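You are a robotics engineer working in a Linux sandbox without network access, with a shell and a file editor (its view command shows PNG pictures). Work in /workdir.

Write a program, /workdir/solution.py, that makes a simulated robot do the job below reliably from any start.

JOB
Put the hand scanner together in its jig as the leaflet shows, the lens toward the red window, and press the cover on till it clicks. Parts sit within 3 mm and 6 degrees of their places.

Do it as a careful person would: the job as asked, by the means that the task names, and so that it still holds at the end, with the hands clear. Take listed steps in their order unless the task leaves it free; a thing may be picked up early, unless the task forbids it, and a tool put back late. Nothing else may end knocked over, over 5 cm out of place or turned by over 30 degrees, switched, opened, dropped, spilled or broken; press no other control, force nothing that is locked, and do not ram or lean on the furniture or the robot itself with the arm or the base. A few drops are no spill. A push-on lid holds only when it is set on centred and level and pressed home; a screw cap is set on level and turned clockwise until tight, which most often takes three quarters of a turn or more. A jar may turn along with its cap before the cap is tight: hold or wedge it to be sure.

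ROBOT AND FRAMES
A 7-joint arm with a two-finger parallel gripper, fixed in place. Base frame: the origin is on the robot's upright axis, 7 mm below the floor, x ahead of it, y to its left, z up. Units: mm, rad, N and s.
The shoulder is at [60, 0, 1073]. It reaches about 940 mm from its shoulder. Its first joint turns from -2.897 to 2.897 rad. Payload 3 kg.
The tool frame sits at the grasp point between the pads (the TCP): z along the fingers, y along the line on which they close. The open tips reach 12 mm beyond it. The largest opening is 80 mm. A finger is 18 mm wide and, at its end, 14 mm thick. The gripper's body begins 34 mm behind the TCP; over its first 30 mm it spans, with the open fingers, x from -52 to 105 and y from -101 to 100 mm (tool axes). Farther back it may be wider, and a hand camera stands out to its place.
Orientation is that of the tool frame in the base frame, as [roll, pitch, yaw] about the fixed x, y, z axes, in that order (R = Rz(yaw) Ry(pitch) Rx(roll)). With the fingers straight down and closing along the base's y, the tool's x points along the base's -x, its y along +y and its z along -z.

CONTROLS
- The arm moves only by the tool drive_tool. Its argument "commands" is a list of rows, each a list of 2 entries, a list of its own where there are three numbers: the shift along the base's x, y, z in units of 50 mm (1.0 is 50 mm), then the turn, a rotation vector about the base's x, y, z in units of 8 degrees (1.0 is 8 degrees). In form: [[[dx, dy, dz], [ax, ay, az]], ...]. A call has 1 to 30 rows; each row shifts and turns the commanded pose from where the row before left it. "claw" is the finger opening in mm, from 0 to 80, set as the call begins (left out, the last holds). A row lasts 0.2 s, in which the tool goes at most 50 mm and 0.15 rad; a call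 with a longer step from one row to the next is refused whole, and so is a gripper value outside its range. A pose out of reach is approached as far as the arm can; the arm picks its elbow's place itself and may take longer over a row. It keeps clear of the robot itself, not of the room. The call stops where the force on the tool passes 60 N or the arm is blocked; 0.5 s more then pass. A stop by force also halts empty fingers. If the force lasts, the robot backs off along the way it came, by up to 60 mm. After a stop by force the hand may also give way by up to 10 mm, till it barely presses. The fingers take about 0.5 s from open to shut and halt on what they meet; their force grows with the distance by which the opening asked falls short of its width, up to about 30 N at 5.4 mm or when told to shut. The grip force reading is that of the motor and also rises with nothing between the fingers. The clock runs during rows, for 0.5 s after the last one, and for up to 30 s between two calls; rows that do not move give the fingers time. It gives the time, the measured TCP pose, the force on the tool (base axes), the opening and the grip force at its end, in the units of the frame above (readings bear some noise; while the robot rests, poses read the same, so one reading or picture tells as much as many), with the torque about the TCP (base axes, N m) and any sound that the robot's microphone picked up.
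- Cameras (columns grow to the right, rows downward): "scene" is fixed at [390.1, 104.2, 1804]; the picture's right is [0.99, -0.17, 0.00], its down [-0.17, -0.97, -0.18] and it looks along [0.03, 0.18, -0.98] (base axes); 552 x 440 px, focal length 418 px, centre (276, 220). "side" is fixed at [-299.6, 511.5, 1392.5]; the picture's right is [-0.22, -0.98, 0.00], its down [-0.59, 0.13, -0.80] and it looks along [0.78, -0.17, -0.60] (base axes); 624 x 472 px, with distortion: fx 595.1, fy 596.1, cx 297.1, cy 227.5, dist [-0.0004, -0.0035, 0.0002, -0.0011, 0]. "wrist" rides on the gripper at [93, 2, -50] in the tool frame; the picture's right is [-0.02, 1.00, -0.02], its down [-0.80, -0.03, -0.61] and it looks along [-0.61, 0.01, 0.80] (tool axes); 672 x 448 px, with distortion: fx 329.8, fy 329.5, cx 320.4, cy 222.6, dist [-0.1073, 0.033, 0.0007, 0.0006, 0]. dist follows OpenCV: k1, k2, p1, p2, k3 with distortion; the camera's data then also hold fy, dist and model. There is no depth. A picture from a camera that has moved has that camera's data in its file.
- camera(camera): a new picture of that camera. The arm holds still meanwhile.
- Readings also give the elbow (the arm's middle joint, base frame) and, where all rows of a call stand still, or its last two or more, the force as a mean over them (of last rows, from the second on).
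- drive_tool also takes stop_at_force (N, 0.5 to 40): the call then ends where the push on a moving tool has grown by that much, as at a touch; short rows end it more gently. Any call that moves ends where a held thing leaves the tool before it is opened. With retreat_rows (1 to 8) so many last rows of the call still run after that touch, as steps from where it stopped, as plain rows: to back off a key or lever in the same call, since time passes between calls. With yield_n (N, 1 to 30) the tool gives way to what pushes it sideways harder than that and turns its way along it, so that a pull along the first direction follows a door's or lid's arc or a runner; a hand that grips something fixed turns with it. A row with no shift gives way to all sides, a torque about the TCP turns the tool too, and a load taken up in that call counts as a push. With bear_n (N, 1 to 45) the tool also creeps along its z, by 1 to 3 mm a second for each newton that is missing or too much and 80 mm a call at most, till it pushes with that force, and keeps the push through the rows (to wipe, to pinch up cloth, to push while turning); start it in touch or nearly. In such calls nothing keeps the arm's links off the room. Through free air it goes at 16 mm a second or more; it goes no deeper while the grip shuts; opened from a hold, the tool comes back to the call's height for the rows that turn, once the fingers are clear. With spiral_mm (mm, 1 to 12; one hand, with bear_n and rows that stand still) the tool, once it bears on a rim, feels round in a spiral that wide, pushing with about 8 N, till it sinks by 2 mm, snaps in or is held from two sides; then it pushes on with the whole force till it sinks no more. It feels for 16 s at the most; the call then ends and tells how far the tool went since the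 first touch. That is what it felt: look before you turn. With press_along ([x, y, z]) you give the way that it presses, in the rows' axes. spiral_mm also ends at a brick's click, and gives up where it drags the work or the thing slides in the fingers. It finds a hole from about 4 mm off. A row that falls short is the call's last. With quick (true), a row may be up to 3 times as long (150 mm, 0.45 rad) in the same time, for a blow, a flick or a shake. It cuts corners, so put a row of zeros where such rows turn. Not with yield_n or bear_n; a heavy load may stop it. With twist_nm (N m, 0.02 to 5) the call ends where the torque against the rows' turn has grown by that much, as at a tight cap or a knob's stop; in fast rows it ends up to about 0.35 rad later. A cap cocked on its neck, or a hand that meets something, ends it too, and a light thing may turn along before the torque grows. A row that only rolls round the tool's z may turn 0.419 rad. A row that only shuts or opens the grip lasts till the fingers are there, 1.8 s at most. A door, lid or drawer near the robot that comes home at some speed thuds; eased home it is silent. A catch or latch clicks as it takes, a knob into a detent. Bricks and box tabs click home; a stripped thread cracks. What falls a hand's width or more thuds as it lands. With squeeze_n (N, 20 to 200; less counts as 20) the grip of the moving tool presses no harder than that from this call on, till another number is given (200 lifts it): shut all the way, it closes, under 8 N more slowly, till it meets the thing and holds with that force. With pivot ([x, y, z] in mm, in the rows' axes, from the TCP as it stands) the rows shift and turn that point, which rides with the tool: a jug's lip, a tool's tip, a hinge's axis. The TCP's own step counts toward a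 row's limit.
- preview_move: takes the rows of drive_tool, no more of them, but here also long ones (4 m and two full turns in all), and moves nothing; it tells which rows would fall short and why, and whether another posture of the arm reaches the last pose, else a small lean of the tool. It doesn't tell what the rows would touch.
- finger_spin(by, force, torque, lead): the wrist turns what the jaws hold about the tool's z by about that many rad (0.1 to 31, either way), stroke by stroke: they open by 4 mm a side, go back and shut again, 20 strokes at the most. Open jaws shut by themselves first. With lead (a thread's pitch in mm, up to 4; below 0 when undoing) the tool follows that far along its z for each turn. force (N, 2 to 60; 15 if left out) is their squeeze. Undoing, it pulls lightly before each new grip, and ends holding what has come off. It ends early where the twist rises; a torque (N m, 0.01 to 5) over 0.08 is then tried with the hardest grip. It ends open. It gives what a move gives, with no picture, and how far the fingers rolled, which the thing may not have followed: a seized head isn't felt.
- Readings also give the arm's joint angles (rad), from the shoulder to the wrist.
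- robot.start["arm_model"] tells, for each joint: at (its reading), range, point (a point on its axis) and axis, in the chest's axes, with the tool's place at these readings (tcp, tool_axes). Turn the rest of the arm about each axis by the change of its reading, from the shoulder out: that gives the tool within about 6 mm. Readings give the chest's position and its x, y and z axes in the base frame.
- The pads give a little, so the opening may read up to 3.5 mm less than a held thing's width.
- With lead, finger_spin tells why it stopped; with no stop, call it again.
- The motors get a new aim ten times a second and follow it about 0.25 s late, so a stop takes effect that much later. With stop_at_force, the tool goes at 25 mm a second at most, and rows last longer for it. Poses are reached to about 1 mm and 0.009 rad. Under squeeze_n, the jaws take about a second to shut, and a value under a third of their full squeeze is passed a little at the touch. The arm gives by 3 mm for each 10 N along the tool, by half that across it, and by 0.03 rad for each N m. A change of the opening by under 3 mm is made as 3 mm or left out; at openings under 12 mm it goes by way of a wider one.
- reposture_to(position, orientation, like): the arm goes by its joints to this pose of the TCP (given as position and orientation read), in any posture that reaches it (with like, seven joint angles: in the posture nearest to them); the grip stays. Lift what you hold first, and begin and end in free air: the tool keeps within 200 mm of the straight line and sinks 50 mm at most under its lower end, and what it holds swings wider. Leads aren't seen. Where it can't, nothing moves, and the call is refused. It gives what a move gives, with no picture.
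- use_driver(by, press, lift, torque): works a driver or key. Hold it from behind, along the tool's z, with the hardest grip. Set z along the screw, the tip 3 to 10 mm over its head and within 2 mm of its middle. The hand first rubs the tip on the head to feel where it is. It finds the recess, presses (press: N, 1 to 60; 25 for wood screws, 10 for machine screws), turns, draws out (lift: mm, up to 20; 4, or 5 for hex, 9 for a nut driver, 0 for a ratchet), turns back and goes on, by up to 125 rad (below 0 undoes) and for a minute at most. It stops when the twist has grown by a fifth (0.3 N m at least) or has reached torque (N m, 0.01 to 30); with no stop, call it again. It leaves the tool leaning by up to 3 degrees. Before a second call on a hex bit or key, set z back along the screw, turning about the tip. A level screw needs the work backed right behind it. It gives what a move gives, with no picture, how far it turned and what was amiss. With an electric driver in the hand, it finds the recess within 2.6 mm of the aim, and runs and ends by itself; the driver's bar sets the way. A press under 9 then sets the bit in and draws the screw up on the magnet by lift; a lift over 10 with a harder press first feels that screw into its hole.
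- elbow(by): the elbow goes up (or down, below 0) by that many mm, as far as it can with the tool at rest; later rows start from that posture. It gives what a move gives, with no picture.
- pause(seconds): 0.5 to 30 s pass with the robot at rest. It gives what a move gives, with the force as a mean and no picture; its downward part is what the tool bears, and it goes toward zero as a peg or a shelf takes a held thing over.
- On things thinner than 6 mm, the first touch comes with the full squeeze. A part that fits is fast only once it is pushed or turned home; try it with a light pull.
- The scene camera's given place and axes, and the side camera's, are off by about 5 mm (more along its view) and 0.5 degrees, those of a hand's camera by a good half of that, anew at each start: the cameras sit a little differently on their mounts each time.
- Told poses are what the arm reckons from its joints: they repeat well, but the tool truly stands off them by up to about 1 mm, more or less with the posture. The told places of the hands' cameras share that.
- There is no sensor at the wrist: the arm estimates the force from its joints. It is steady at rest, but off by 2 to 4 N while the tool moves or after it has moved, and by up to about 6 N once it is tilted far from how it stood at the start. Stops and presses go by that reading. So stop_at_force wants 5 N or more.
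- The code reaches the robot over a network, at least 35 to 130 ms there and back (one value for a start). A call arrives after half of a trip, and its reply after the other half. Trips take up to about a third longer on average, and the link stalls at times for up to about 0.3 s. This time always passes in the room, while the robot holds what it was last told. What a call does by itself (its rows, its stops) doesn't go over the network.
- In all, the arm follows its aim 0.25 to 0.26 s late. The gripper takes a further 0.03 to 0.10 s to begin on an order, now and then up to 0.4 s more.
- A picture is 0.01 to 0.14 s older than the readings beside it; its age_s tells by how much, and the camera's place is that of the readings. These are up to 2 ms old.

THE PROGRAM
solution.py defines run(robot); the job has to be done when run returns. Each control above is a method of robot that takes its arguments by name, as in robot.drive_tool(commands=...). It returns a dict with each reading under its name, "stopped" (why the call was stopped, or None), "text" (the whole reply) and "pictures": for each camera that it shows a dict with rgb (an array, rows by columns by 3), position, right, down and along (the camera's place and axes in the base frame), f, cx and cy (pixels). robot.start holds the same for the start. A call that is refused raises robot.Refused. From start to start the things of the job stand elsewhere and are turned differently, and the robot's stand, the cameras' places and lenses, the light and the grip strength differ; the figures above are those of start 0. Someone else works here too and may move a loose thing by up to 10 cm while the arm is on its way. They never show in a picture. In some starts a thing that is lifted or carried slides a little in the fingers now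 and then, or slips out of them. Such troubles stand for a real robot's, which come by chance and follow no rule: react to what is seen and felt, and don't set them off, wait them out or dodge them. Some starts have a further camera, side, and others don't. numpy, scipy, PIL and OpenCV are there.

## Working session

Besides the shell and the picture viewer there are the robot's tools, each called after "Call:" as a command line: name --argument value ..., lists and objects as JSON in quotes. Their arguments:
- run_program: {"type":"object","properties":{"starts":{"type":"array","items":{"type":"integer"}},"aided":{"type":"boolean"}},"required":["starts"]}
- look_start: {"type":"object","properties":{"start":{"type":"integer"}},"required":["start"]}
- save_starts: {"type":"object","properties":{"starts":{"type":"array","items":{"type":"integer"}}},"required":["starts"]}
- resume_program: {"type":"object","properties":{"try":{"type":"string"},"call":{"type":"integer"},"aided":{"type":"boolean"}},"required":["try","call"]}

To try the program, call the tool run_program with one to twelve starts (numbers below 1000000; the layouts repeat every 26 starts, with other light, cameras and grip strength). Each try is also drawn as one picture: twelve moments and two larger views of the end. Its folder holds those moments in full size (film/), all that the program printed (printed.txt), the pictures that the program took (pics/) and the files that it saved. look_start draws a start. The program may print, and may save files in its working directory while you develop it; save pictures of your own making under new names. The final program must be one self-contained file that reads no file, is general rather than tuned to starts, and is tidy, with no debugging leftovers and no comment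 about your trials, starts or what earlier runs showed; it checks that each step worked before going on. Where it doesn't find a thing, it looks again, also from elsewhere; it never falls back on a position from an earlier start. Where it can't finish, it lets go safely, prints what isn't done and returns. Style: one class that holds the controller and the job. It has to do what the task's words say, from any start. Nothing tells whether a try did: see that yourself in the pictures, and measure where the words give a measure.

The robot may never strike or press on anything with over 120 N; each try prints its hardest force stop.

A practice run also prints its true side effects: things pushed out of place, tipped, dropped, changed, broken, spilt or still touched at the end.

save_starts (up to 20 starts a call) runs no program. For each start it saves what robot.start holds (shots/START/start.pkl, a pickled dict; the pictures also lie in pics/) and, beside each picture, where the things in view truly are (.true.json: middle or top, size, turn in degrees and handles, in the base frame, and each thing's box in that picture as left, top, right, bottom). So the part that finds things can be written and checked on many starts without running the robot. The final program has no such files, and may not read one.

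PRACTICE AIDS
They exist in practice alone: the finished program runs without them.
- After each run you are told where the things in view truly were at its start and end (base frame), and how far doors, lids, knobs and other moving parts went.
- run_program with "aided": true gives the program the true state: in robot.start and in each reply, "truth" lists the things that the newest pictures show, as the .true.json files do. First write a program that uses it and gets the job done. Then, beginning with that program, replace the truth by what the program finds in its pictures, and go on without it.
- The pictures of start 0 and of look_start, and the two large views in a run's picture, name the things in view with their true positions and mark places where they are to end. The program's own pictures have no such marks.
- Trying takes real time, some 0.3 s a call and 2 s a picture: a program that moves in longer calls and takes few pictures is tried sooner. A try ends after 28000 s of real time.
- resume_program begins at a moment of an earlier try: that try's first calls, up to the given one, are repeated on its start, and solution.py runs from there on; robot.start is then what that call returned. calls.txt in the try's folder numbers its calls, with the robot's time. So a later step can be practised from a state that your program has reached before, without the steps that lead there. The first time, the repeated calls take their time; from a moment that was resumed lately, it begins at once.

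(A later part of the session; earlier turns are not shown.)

```bash
cd /workdir; cat build.sh; wc -l src/*.py dev/tail.py; ls; ls runs 2>/dev/null | tail
```

```text
#!/bin/bash
# ./build.sh  -> dev version ; ./build.sh final -> stripped
cd /workdir
if [ "$1" = final ]; then cat src/[a-f]_*.py | grep -v '# DEV' > solution.py; else cat src/[a-f]_*.py dev/tail.py > solution.py; fi
python3 -c "import solution" && wc -l solution.py
   218 src/a_geom.py
   115 src/b_draw.py
   195 src/c_edges.py
    84 src/d_find.py
   424 src/e_parts.py
   866 src/f_job.py
    73 dev/tail.py
  1975 total
build.sh
dev
info.txt
mont.py
pics
runs
shots
solution.py
src
src_ctx2
start0
v
023_start31
023_start32
023_start33
023_start34
023_start35
023_start36
023_start37
024_start32
025_start32
026_start32
```

```bash
cd /workdir; export OMP_NUM_THREADS=1 OPENBLAS_NUM_THREADS=1; ./build.sh; cat dev/tail.py; cd dev; time python3 dry.py 12 13 2>&1 | tail -30
```

```text
1975 solution.py


import pickle, time, traceback, os
NAMES={'lower scanner shell':'shell','silver scan module':'module','blue battery pack':'battery','red scanner window':'window','green circuit board':'board','teal scanner trigger':'trigger','scanner cover':'cover','scanner leaflet':'leaflet'}
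PLAIN=('time_s','position','orientation','contact_force','moment','grip_width','gripper_force','joint angles','elbow','joints allow','chest','mean force','stops so far')
def _f(x):
    if isinstance(x,(bool,np.bool_)): return str(x)
    if isinstance(x,(float,np.floating)): return f'{x:.2f}'
    if isinstance(x,(list,tuple,np.ndarray)): return '['+' '.join(f'{v:.1f}' if isinstance(v,(float,np.floating)) else _f(v) for v in x)+']'
    return str(x)
class Spy:
    def __init__(s,robot): s.r=robot; s.start=robot.start; s.Refused=robot.Refused; s.n=0; s.truth={}; s.calls=[]; s.out=open('say.txt','w'); s.see(robot.start)
    def see(s,o):
        for x in o.get('truth') or (): s.truth[NAMES.get(x['name'],x['name'])]=x
    def __getattr__(s,name):
        def call(**k):
            o=getattr(s.r,name)(**k); s.n+=1; s.see(o); s.calls.append((name,k,dict(o)))
            if name!='camera':
                odd=[l for l in o['text'].split('\n') if l and not l.startswith(PLAIN) and 'changed by as much' not in l]
                if odd: print(s.n,'  !!',' / '.join(odd)[:220],file=s.out,flush=True)
            return o
        return call
class DevAssembler(Assembler):
    shown=[]
    def say(s,*a): print(s.robot.n,*map(_f,a),file=s.robot.out,flush=True)
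    def off(s,name,pose):
        t=s.robot.truth.get(name)
        if not t: return [(inverse(s.jig)@pose)[:3,3],[math.degrees(yaw_of(inverse(s.jig)@pose)),math.degrees(tilt_of(pose))]]
        return ['true',carry(pose,s.shapes[name].middle)-t['centre'],math.degrees(wrap(yaw_of(pose)-math.radians(t['yaw']))),t['tilt']]
    first={}
    def surveyed(s):
        s.first=dict(s.poses)
        t=s.robot.truth.get('leaflet'); S,Q=s.fixtures['leaflet']
        if t:
            w,d,h=t['size']; P=planar(*t['centre'],math.radians(t['yaw']))@planar(0,-d/2,-h/2)
            s.say('leaflet err',(inverse(P)@Q)[:3,3],2*S.half[0]-w,math.degrees(yaw_of(inverse(P)@Q)))
        s.say('bench',s.bench.ravel(),'leaflet',(inverse(s.jig)@Q)[:2,3],2*S.half[0],'tray',(inverse(s.jig)@s.fixtures['tray'][1])[:2,3] if 'tray' in s.fixtures else None)
        for n in s.poses: s.say('at',n,s.off(n,s.poses[n]))
    def show(s,view,name,pose):
        s.shown.append((view.n,name,pose,seen_edges(view,s.shapes[name],pose,s.screens(name)).pixels))
    def snap(s):
        v=super().snap(); v.n=s.robot.n; return v
    def insert(s,name,plan):
        if name in SAB:
            where=SAB.pop(name); rng=np.random.default_rng(int(s.size*1e5)+len(SAB)); P=s.tool@s.held.pose; S=s.shapes[name]
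            for _ in range(300):
                if where=='bench':
                    spot=s.free_spots(name,P)[rng.integers(8)]; turn=np.r_[unit(rng.normal(size=2))*rng.uniform(.3,.9)*(name in SMALL and name!='window'),0]
                    G=standing(S,nudged(P,turn=turn),*spot[:2],spot[2]+(14 if name=='window' else 40),0)@(twist(turn=(0,.15,0)) if name=='window' else UPRIGHT)
                else:
                    spot=carry(plan.goal,S.middle)+np.r_[unit((P-plan.goal)[:2,3])*rng.uniform(8,70)+rng.normal(size=2)*8,0]
                    G=standing(S,plan.goal,*spot[:2],s.jig[2,3]+40*s.size+8,rng.normal()*.25)
                T=G@inverse(s.held.pose)
                if s.strain(T)<3 and s.room_at(T,s.held.width+14)>6: break
            s.travel(T); w=s.held.width; s.held=None; s.set_claw(w+14); s.lost[name]=G
            raise RuntimeError(f'TEST drop of the {name} over the {where}')
        super().insert(name,plan)
SAB={}
RESUME=False
def PRE(a): pass
def run(robot):
    spy=Spy(robot); t=time.process_time()
    if RESUME:
        R=pickle.load(open('/workdir/dev/resume.pkl','rb')); spy.start=R.pop('start'); a=DevAssembler(spy); vars(a).update(R)
        a.note(spy.drive_tool(commands=[[[0,0,0],[0,0,0]]])); a.aim=a.told; a.survey=lambda:None
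        a.shapes=make_shapes(a.size); a.grips={n:make_grips(n,a.size) for n in ORDER}
    else: a=DevAssembler(spy)
    a.shown=[]; PRE(a)
    try: a.work()
    except Exception: print(traceback.format_exc()[-400:]); a.say(traceback.format_exc())
    finally:
        a.say('cpu',time.process_time()-t)
        pickle.dump(dict(start=dict(spy.start),calls=spy.calls,shown=a.shown,jig=a.jig,size=a.size,errors=a.errors,poses=a.poses,white=a.white,fixtures=a.fixtures,bench=a.bench,first=a.first),open('log.pkl','wb'))
12 Done: the scanner is 9s | 
13 Done: the scanner is 13s | PLAN board 20.54; aside trigger 10.12
real	0m13.486s
user	0m22.019s
sys	0m0.126s
```

```bash
cd /workdir; sed -n 1,430p src/f_job.py
```

```text
# ----------------------------------------------------------------------------------- the job

class Assembler:
    """Drives the arm and does the job. A step that did not work raises RuntimeError."""

    def __init__(self, robot):
        start = robot.start
        self.robot, self.arm, self.chest = robot, start['arm_model'], twist(start['chest position'])
        self.shoulder = carry(self.chest, self.arm['point'][0])
        self.errors, self.pressed, self.clicked = np.zeros(13), set(), False
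        self.note(start)
        self.aim = self.told
        self.bracket = inverse(self.told) @ make_view(start['pictures']['wrist']).told
        self.jig = self.size = self.bench = self.white = self.held = None
        self.shapes, self.grips, self.fixtures, self.poses = {}, {}, {}, {}
        self.lost, self.failed, self.tries = {}, [], dict.fromkeys(ORDER, 0)

    # ------------------------------------------------------------------------------- moving

    def listen(self, reply):
        self.clicked |= any(sound in str(reply.get('heard')) for sound in ('snap', 'click'))
        return reply

    def note(self, reply):
        self.reply = self.listen(reply)
        self.axes = joint_axes(self.arm, self.chest, reply['joint angles'])
        self.told = twist(reply['position'], Rotation.from_euler('xyz', reply['orientation']).as_rotvec())

    @property
    def tool(self):
        return arm_error(self.axes, self.errors) @ self.told

    @property
    def force(self):
        return np.linalg.norm(self.reply['contact_force'])

    @property
    def opening(self):
        return self.reply['grip_width']

    def posture(self, tool):
        """A tool pose as position, lean and heading, the heading counted as the last joint can turn."""
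        lean = unit(np.cross((0, 0, -1), tool[:3, 2])) * tilt_of(tool @ DOWN)
        easy = math.atan2(*(tool[:3, 3] - self.shoulder)[1::-1]) - np.mean(self.arm['range'][6])
        return np.r_[tool[:3, 3], lean[:2], easy + wrap(yaw_of(twist(turn=-lean) @ tool @ DOWN) - easy)]

    @staticmethod
    def steps(start, end, stride):
        """Tool poses from one posture to another, a row apart."""
        count = math.ceil(max(np.linalg.norm((end - start)[:3]), 320 * np.linalg.norm((end - start)[3:])) / stride)
        return [twist(p[:3], (*p[3:5], 0)) @ planar(yaw=p[5]) @ DOWN for p in np.linspace(start, end, count + 1)[1:]]

    def follow(self, aims, settle=0, **options):
        """Commands these told poses row by row. Gives why the arm stopped early, if it did."""
        aims, stopped = [self.aim, *aims], ''
        aims += aims[-1:] * max(settle, len(aims) < 2)
        while len(aims) > 1 and not stopped:
            part, aims = aims[:31], aims[30:]
            rows = [[((b - a)[:3, 3] / 50).tolist(), (turn_between(a, b) / math.radians(8)).tolist()]
                    for a, b in zip(part, part[1:])]
            self.note(self.robot.drive_tool(commands=rows, **options))
            self.aim, stopped = part[-1], self.reply['stopped'] or 'out of reach' * ('out of reach' in self.reply['text'])
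            if stopped:
                way = unit((part[-1] - part[0])[:3, 3])
                self.aim = nudged(part[0], way * (way @ (self.told - part[0])[:3, 3]))
            distance, angle = gap(self.aim, self.told)
            if 'measured' in stopped or (distance > 3 or angle > 0.02) and (stopped or self.force < 6):
                self.aim = self.told
            if self.held and ('left the tool' in stopped or self.opening < 0.7):
                before = part[max(0, np.argmin([gap(aim, self.told)[0] for aim in part]) - 2)]
                name, self.lost[self.held.name], self.held = self.held.name, before @ self.held.pose, None
                raise RuntimeError(f'the {name} slipped out of the fingers')
        return stopped

    def shift(self, by, stride=30, **options):
        return self.follow(self.steps(self.posture(self.aim), self.posture(nudged(self.aim, by)), stride), **options)

    def move(self, goal, stride=30, **options):
        told = self.told @ inverse(self.tool) @ goal
        return self.follow(self.steps(self.posture(self.aim), self.posture(told), stride), **options)

    def centre(self, goal, carried=UPRIGHT):
        """Brings a pose that the tool carries slowly to a goal, and trims what it is off sideways."""
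        self.move(goal @ inverse(carried), 8, settle=2)
        for _ in range(3):
            miss = (goal - self.tool @ carried)[:3, 3]
            if np.abs(miss[:2]).max() > 0.6:
                self.shift(np.round(miss) * (1, 1, 0), settle=1)

    def sink(self, depth, force):
        """Goes down slowly till the push has grown by a force, at most by depth, and eases off."""
        stopped = self.shift((0, 0, -depth), 2 if force < 10 else max(1, depth / 29), stop_at_force=force)
        if (self.told - self.aim)[2, 3] > 1.5:
            self.shift((0, 0, (self.told - self.aim)[2, 3]), 5)
        return stopped

    def touch(self, point):
        """Sets the shut fingertips down on a point. Gives whether they met something."""
        self.travel(planar(*point, yaw_of(self.jig) + PI / 2) @ planar(z=TIP + 15) @ DOWN, claw=0)
        return self.sink(27, 6)

    def set_claw(self, opening):
        return self.follow([], 3, claw=float(np.clip(opening, 0, 80)))

    def wrist(self, tool):
        """The wrist's pose when the arm lies in one plane with the tool: x outward, z as the tool's."""
        x, y, _ = carry(inverse(tool), self.shoulder)
        return tool @ planar(z=-207, yaw=math.atan2(-y, -x)) @ planar(x=-88)

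    def strain(self, tool):
        """What it costs the arm to hold this pose; infinite beyond its reach."""
        wrist = self.wrist(tool)
        arm = wrist[:3, 3] - self.shoulder
        stretch = math.hypot(*arm)
        if not 230 < stretch < 710:
            return math.inf
        bend = (math.atan2(arm @ wrist[:3, 0], arm @ wrist[:3, 2]) - FOREARM_KINK
                - math.acos((FOREARM ** 2 + stretch ** 2 - UPPER_ARM ** 2) / (2 * FOREARM * stretch)))
        roll = math.atan2(wrist[:3, 0] @ tool[:3, 1], -wrist[:3, 0] @ tool[:3, 0])
        elbow_up = (wrist[0, 1] * arm[1] - wrist[1, 1] * arm[0]) / math.hypot(*arm[:2])
        (least, _), (low, high) = self.arm['range'][5:]
        spare = min(bend - least, (high - low) / 2 - abs(wrap(roll - (low + high) / 2)))
        if spare < 0.08 or elbow_up < 0.3:
            return math.inf
        return max(0, stretch - 690) / 10 + 8 * max(0, 0.3 - spare) + 2 * (1 - elbow_up)

    def things(self, *left_out):
        """The shapes and poses of all that is known to stand about."""
        known = {**self.fixtures, **{name: (self.shapes[name], pose) for name, pose in self.poses.items()}}
        return [thing for name, thing in known.items() if name not in left_out]

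    @staticmethod
    def fingers(tool, opening, shape=FINGER):
        return [(shape, tool @ planar(yaw=side) @ planar(y=opening / 2)) for side in (0, PI)]

    def limbs(self, tool):
        return [(HAND, tool), (WRIST, self.wrist(tool))]

    def room_at(self, tool, opening):
        """The least distance of the hand and its load from anything else."""
        moving, things = [*self.limbs(tool), *self.fingers(tool, opening)], self.things('left', 'right')
        if self.held:
            moving.append((self.shapes[self.held.name], tool @ self.held.pose))
        return min((clearance(a, b) for a in moving for b in things), default=15)

    def route(self, corners, opening, ends, reach):
        """Tool poses along the lines between some postures, each lifted as little as leaves room and,
        if asked, is within reach. Less room will do near ends that have less. None if there is no way."""
        def fits(tool, margin=0):
            room = min(10 if self.held else 14, *(room + 0.3 * math.dist(tool[:2, 3], end[:2, 3]) for end, room in ends))
            return self.room_at(tool, opening) >= room - margin and (margin or not reach or self.strain(tool) < math.inf)

        line, heights = [tool for a, b in zip(corners, corners[1:]) for tool in self.steps(a, b, 10)], []
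        for tool in line:
            heights.append(next((tool[2, 3] + lift for lift in range(0, 200, 6) if fits(raised(tool, lift))), None))
            if heights[-1] is None:
                return None
        way = [corners[0], *map(self.posture, line)]
        apart = np.abs(np.arange(len(way))[:, None] - np.arange(len(way)))
        heights = np.add(heights, min(SAG, math.dist(corners[0][:2], corners[-1][:2]) / 3) if self.held else 0)
        lifts = (np.r_[corners[0][2], heights] - 10 * np.maximum(apart - 2, 0)).max(1) - np.array(way)[:, 2]
        way = [way[0], *(way + np.outer(lifts, np.eye(6)[2])), way[-1]]
        route = [tool for a, b in zip(way, way[1:]) for tool in self.steps(a, b, 15)]
        return route if all(fits(tool, 2) for tool in route) else None

    def travel(self, goal, **options):
        """Goes to a pose by the plainest and lowest way that keeps clear of everything."""
        start, end = self.posture(self.tool), self.posture(goal)
        opening = options.get('claw', self.opening)
        if opening > self.opening + 3 and self.room_at(self.tool, opening) < 3:
            self.travel(goal)
            self.set_claw(opening)
            return
        ends = [(self.tool, self.room_at(self.tool, opening) - 1), (goal, max(self.room_at(goal, opening), 0) - 1)]
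        for reach, lean, front in itertools.product((True, False), (1, 0.4), (math.inf, -20, -90)):
            corners = [start, start.copy(), end.copy(), end]
            for corner in corners[1:3]:
                corner[2] = min(start[2], end[2]) if self.held else corner[2]
                corner[:3] -= self.jig[:3, 1] * max(0, carry(inverse(self.jig), corner[:3])[1] - front)
                corner[3:5] *= lean
            route = self.route(corners, opening, ends, reach)
            if route is not None:
                if not reach: self.say('tight route')  # DEV
                break
        else:
            raise RuntimeError('there is no clear way for the hand')
        back = self.told @ inverse(self.tool)
        if self.held:
            options['stop_at_force'] = 15
        stopped = self.follow([back @ tool for tool in route[::-2 if self.held else -3][::-1]], 2, **options)
        distance, angle = gap(self.tool, goal)
        if distance > 8 or angle > 0.06:
            raise RuntimeError(f'the arm did not get where it was sent ({stopped})')

    @staticmethod
    def way_up(tool):
        """The most upward way that is square to the line on which the fingers close."""
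        return unit(np.cross(tool[:3, 1], np.cross((0, 0, 1), tool[:3, 1])))

    def rise(self):
        """Goes up till the hand and its load are clear."""
        way = UPRIGHT[:3, 2] if self.held else self.way_up(self.tool)
        clear = (by for by in range(12, 60, 3) if self.room_at(nudged(self.tool, by * way), self.opening) > 10)
        return self.shift(next(clear, 60) * way, 5, settle=2)

    # ------------------------------------------------------------------------------ looking

    def snap(self):
        view = make_view(self.listen(self.robot.camera(camera='wrist'))['pictures']['wrist'])
        self.told = view.told @ inverse(self.bracket)
        view.axes, view.tool = self.axes, self.tool
        view.screens = self.fingers(self.tool, self.opening, FINGER_VEIL)
        return self.develop(view)

    def develop(self, view):
        """Gives a view its true pose, its colours, and the mask of where loose parts may show."""
        view.pose = camera_pose(view, self.errors)
        if self.bench is not None:
            view.tones = cv2.cvtColor(np.float32(view.image / self.white), cv2.COLOR_RGB2HSV)
            rows, columns = (np.arange(1.5, count, 4) for count in view.image.shape[:2])
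            spots = on_level(view, lattice(rows, columns)[:, ::-1], self.jig[2, 3] + 12)
            places = carry(inverse(self.jig), spots)[:, :2]
            free = ((places > self.bench[0] - (150, 20)) & (places < self.bench[1] + (150, 40))).all(1)
            for shape, pose in (*view.screens, self.fixtures['leaflet'], self.fixtures['jig']):
                free &= ~hidden_by(shape, pose, view.pose[:3, 3], spots)
            view.open = cv2.resize(np.uint8(free.reshape(len(rows), -1)), view.image.shape[1::-1]) > 0
        return view

    def look_at(self, point, distance, heading=0.0, tilt=0.65):
        """A picture of a point, looking so far from straight down and turned so far from the jig's y."""
        pitch = math.atan2(-self.bracket[0, 2], self.bracket[2, 2])
        for steeper, turn in itertools.product((0, 0.2, -0.2, 0.4), (0, 0.4, -0.4, 0.8, -0.8)):
            tool = planar(yaw=yaw_of(self.jig) + PI / 2 + heading + turn) @ twist(turn=(0, pitch - tilt - steeper, 0)) @ DOWN
            tool = nudged(tool, point - carry(tool @ self.bracket, (0, 0, distance)))
            if self.strain(tool) < math.inf and self.room_at(tool, 80) > 10:
                self.travel(tool, claw=80)
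                break
        return self.snap()

    def find_jig(self):
        """Roughly, in the fixed cameras' pictures or else by looking round with the hand."""
        def glances():
            yield [make_view(picture) for picture in self.robot.start['pictures'].values()]
            first = math.atan2(*(self.tool[:3, 3] - self.shoulder)[1::-1])
            for azimuth in np.clip(first + np.array([0, 0.6, -0.6, 1.2, -1.2, 1.8, -1.8]), -2.7, 2.7):
                self.move(planar(*self.shoulder, azimuth) @ planar(x=420) @ DOWN, settle=2)
                yield [self.snap()]

        for views in glances():
            guess = max((guess_jig(view, BENCH_HEIGHT) for view in views), key=lambda guess: guess.score)
            if guess.score > 3.8:
                self.jig = guess.pose
                self.move(self.jig @ planar(0, -150, 330, PI / 2) @ DOWN, settle=2)
                guess = guess_jig(self.snap(), BENCH_HEIGHT)
                if guess.score > 3.8:
                    self.jig = guess.pose
                    return
        raise RuntimeError('the jig is nowhere to be seen')

    def survey(self):
        """Measures the jig, the robot's own errors and the surroundings, and looks for the parts."""
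        self.find_jig()
        zoom = self.robot.start['pictures']['wrist']['f'] / 335
        wide = [self.look_at(carry(self.jig, (x, 0, 0)), 360 * zoom, tilt=0.7) for x in (-330, -165, 330, 165, 0)]
        close = [self.look_at(carry(self.jig, (0, -10, 8)), distance * zoom, heading, tilt)
                 for heading, tilt, distance in ((0, 0.25, 250), (0, 0.95, 235), (-1.3, 0.65, 220),
                                                 (1.3, 0.65, 220), (2.6, 0.65, 220))]
        guesses = [guess_jig(view, BENCH_HEIGHT) for view in wide[-1:] + close]
        guesses = [guess for guess in guesses if guess.score > 3.8]
        if len(guesses) < 3:
            raise RuntimeError('the jig does not show in enough pictures')
        self.jig, self.size, self.errors, match = calibrate(wide + close, *rough_calibration(guesses))
        self.say('calibrated', match, self.size, self.errors[:3], self.jig[2, 3])  # DEV
        if match < 0.45:
            raise RuntimeError('the pictures of the jig do not agree')
        self.shapes = make_shapes(self.size)
        self.grips = {name: make_grips(name, self.size) for name in ORDER}
        plate = level(lattice(range(-70, 70, 5), range(-90, 90, 5)), PLATE_TOP)
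        self.white = median_colour(wide[-1], carry(self.jig, self.size * plate))
        self.bench = (left, _), (right, back) = find_bench(wide[0], wide[-1], wide[2], self.jig, self.size)
        self.fixtures = {'jig': (self.shapes['jig'], self.jig),
                         'leaflet': find_leaflet(wide, self.jig, self.size, self.bench, self.white),
                         'bench': (box((-900, -500, -60), (900, 500, 0), 200), self.jig),
                         'wall': (box((-900, back, 0), (900, back + 300, 900), 200), self.jig),
                         'left': (box((-900, -500, 0), (left - 20, back, CLUTTER), 100), self.jig),
                         'right': (box((right + 20, -500, 0), (900, back, CLUTTER), 100), self.jig)}
        tray, match = find_tray(wide, self.shapes['tray'], self.jig, self.bench)
        if match > 0.35:
            self.fixtures['tray'] = (self.shapes['tray'], tray)
        self.take_stock([self.develop(view) for view in wide + close[-3:]])
        self.search(*ORDER)
        self.feel_height(wide + close)

    def feel_height(self, views):
        """Touches the jig's plate where it is bare, and corrects all that was measured in the views."""
        spots = carry(self.jig, self.size * lattice(range(40, -50, -20), range(-40, 30, 20), [PLATE_TOP]))
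        spot = max(spots, key=lambda spot: self.room_at(planar(*spot, yaw_of(self.jig) + PI / 2) @ planar(z=28) @ DOWN, 0))
        touched = self.touch(spot) and abs(self.tool[2, 3] - TIP - spot[2]) < 6
        touches = [(self.axes, carry(self.told, (0, 0, TIP + 0.5)))]
        self.say('touched', touched, self.tool[2, 3] - TIP - 0.5 - spot[2])  # DEV
        self.shift((0, 0, 80))
        if touched:
            jig, _, self.errors, match = calibrate(views, self.jig, self.size, self.errors, touches)
            self.say('calibrated', match, _ - self.size, self.errors[:3], jig[2, 3], (jig - self.jig)[:3, 3])  # DEV
            self.jig, change = jig, jig @ inverse(self.jig)
            self.poses = {name: change @ pose for name, pose in self.poses.items()}
            self.fixtures = {name: (shape, change @ pose) for name, (shape, pose) in self.fixtures.items()}
        self.surveyed()  # DEV

    def floor(self, point):
        """The height of the bare surface under a point."""
        for name in ('jig', 'tray'):
            if name in self.fixtures:
                shape, pose = self.fixtures[name]
                if (np.abs(carry(inverse(pose), point))[:2] < shape.half[:2]).all():
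                    return pose[2, 3] + shape.blocks[0][:, 2].max()
        return self.jig[2, 3]

    def screens(self, name):
        return self.things(name, 'bench', 'wall', 'left', 'right')

    def forget(self, name):
        self.lost[name] = self.poses.pop(name)

    def take_stock(self, views):
        """Gives up the loose parts that these views show to be gone, and looks for all missing ones."""
        for name, pose in list(self.poses.items()):
            shape, screens = self.shapes[name], self.screens(name)
            shares = [(paint_match(view, shape, pose, screens), view) for view in views]
            clear = [view for share, view in shares if share is not None]
            if clear: self.say('still', name, [share for share, _ in shares if share is not None], fit_pose(clear, shape, pose, LYING, screens)[1])  # DEV
            if (clear and (name == 'shell' or not self.seated(name)) and max(share or 0 for share, _ in shares) < 0.75
                    and fit_pose(clear, shape, pose, LYING, screens)[1] < 0.35):
                self.say('GONE', name)  # DEV
                self.forget(name)
        for name in ('shell', 'cover', *SMALL):
            if name not in self.poses:
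                self.find(name, views)

    def find(self, name, views):
        """Takes the likeliest pose that the views give for a part, if it is likely enough. Places off
        the bench or far from where it was lost count for less."""
        def rated(match, pose):
            middle = carry(pose, shape.middle)
            place = carry(inverse(self.jig), middle)[:2]
            astray = math.dist(place, np.clip(place, *self.bench))
            astray += 0 if last is None else max(0, math.dist(middle, carry(last, shape.middle)) - 130)
            return match - min(astray / 250, 0.15) - (match > 0.5 and spill(views, shape, pose)), pose

        shape, screens, last, match = self.shapes[name], self.screens(name), self.lost.get(name), -math.inf
        finders = [find_part(views, shape, self.seats(name)[0], self.floor, screens, by_colour)
                   for by_colour in (True, False)[:1 + (name == 'module')]]
        askew = find_askew(views, shape, last, self.jig[2, 3], screens) if last is not None and len(views) > 2 else ()
        for count, places in enumerate(itertools.chain(finders, ([place] for place in askew))):
            for rating, place in itertools.starmap(rated, places):
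                if rating > match:
                    match, pose = rating, place
                    winner = count  # DEV
            if match > 0.8 and not len(finders) <= count < 16:
                break
        self.say('found', name, match, winner, self.off(name, pose), math.degrees(tilt_of(pose)))  # DEV
        if match > (0.7 if last is not None and len(views) == 3 else 0.55):
            if name == 'window' and last is not None:
                pose = toppled_from(shape, pose, last)
            self.poses[name] = label_up(views, shape, pose, screens) if name == 'battery' else pose
            self.show(views[-1], name, pose)  # DEV
            self.lost.pop(name, None)

    def search(self, *wanted):
        """Looks where parts were lost, and all over the bench till the wanted ones are found."""
        def look_round(spot, distance, headings, tilt=0.6):
            return [self.look_at(np.r_[spot[:2], self.jig[2, 3] + 15], distance, heading, tilt) for heading in headings]

        for name, last in list(self.lost.items()):
            views = []
            for how in ((250, (-1.2, 1.2, 0)), (220, (0.6, 2.4, -0.6), 0.3)):
                if name in self.lost:
                    views += look_round(carry(last, self.shapes[name].middle), *how)
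                    self.take_stock(views)
        for x, y in ((0, 0), (-200, -50), (-360, -50), (-330, 150), (200, -50), (360, -50), (330, 150)):
            if not self.poses.keys() >= set(wanted):
                self.take_stock(look_round(carry(self.jig, (x, y, 0)), 280, (-0.7, 0.7)))

    def refit(self, name, views, slack=LEANING, fresh=1):
        """Follows a part from where it was into the last so many views, unless it is out of their
        sight, and sharpens its pose with all."""
        shape, screens, fits = self.shapes[name], self.screens(name), []
        starts = [self.poses[name]]
        if edge_length(views[-fresh:], shape, starts[0], screens) < shape.radius:
            self.say('out of sight', name)  # DEV
            return
        slotted = name == 'window' and gap(starts[0], self.seats(name)[0])[0] < 8
        if slotted:
            starts = [self.seats(name)[0] @ twist(turn=(0, lean, 0)) for lean in np.linspace(-0.27, 0.27, 7)]
        for pose in starts:
            pose = best_nudge(views[-fresh:], shape, pose, flat_nudges(3, 3 / shape.radius), screens)
            pose = fit_pose(views, shape, pose, slack if len(views) > 1 else LYING, screens)[0]
            match = fit_pose(views[-fresh:], shape, pose, LYING, screens, spreads=(0.8,))[1]
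            fits.append((match + 0.3 * paint_share(views, shape, pose, screens), match, pose))
        _, match, pose = max(fits, key=lambda fit: fit[0])
        self.say('refit', name, match, paint_match(views[-1], shape, pose, screens), (pose - self.poses[name])[:3, 3], math.degrees(tilt_of(pose)), 'spill', spill(views, shape, pose))  # DEV
        self.show(views[-1], name, pose)  # DEV
        self.fits = fits  # DEV
        if match - spill(views, shape, pose) < 0.42:
            self.forget(name)
            raise RuntimeError(f'the {name} is not where it was')
        self.poses.update({rider: pose @ inverse(starts[0]) @ self.poses[rider] for rider in self.riders(name)})
        self.poses[name] = self.in_slot(pose) if slotted else pose

    def in_slot(self, pose):
        """The window's pose as it follows from its top edge, for its foot doesn't show in the slot."""
        seat, height = self.seats('window')[0], 2 * self.shapes['window'].middle[2]
        top = carry(inverse(seat) @ pose, (0, 0, height))
        lean = (top[0] - np.clip(top[0], -2 * self.size, 2 * self.size)) / (height - self.size * SEATS['window'][4])
        return seat @ planar(*top, yaw_of(inverse(seat) @ pose)) @ twist(turn=(0, lean, 0)) @ planar(z=-height)

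    def refit_held(self, view):
        """Measures how the held part lies in the fingers. Where it matches less well than it did, it
        may have slid or swung between them."""
        held, fits = self.held, []
        if held.rough:
            return
        shape, screens, before = self.shapes[held.name], self.screens(held.name), view.tool @ held.pose
        edge_on = held.name == 'window' and abs(held.pose[1, 0]) > 0.7
        for swing, slide in itertools.product((0, 4, -4, 10, -10, 16, -16), (0, 12)):
            guess = raised(view.tool @ twist(turn=(0, swing / shape.radius, 0)) @ held.pose, -slide)
            pose, match = fit_edge_on(view, shape, guess, screens) if edge_on else fit_held(view, shape, guess, screens, swing)
            shown = min(1, edge_length([view], shape, pose, screens) / (1 + edge_length([view], shape, before, screens)))
```

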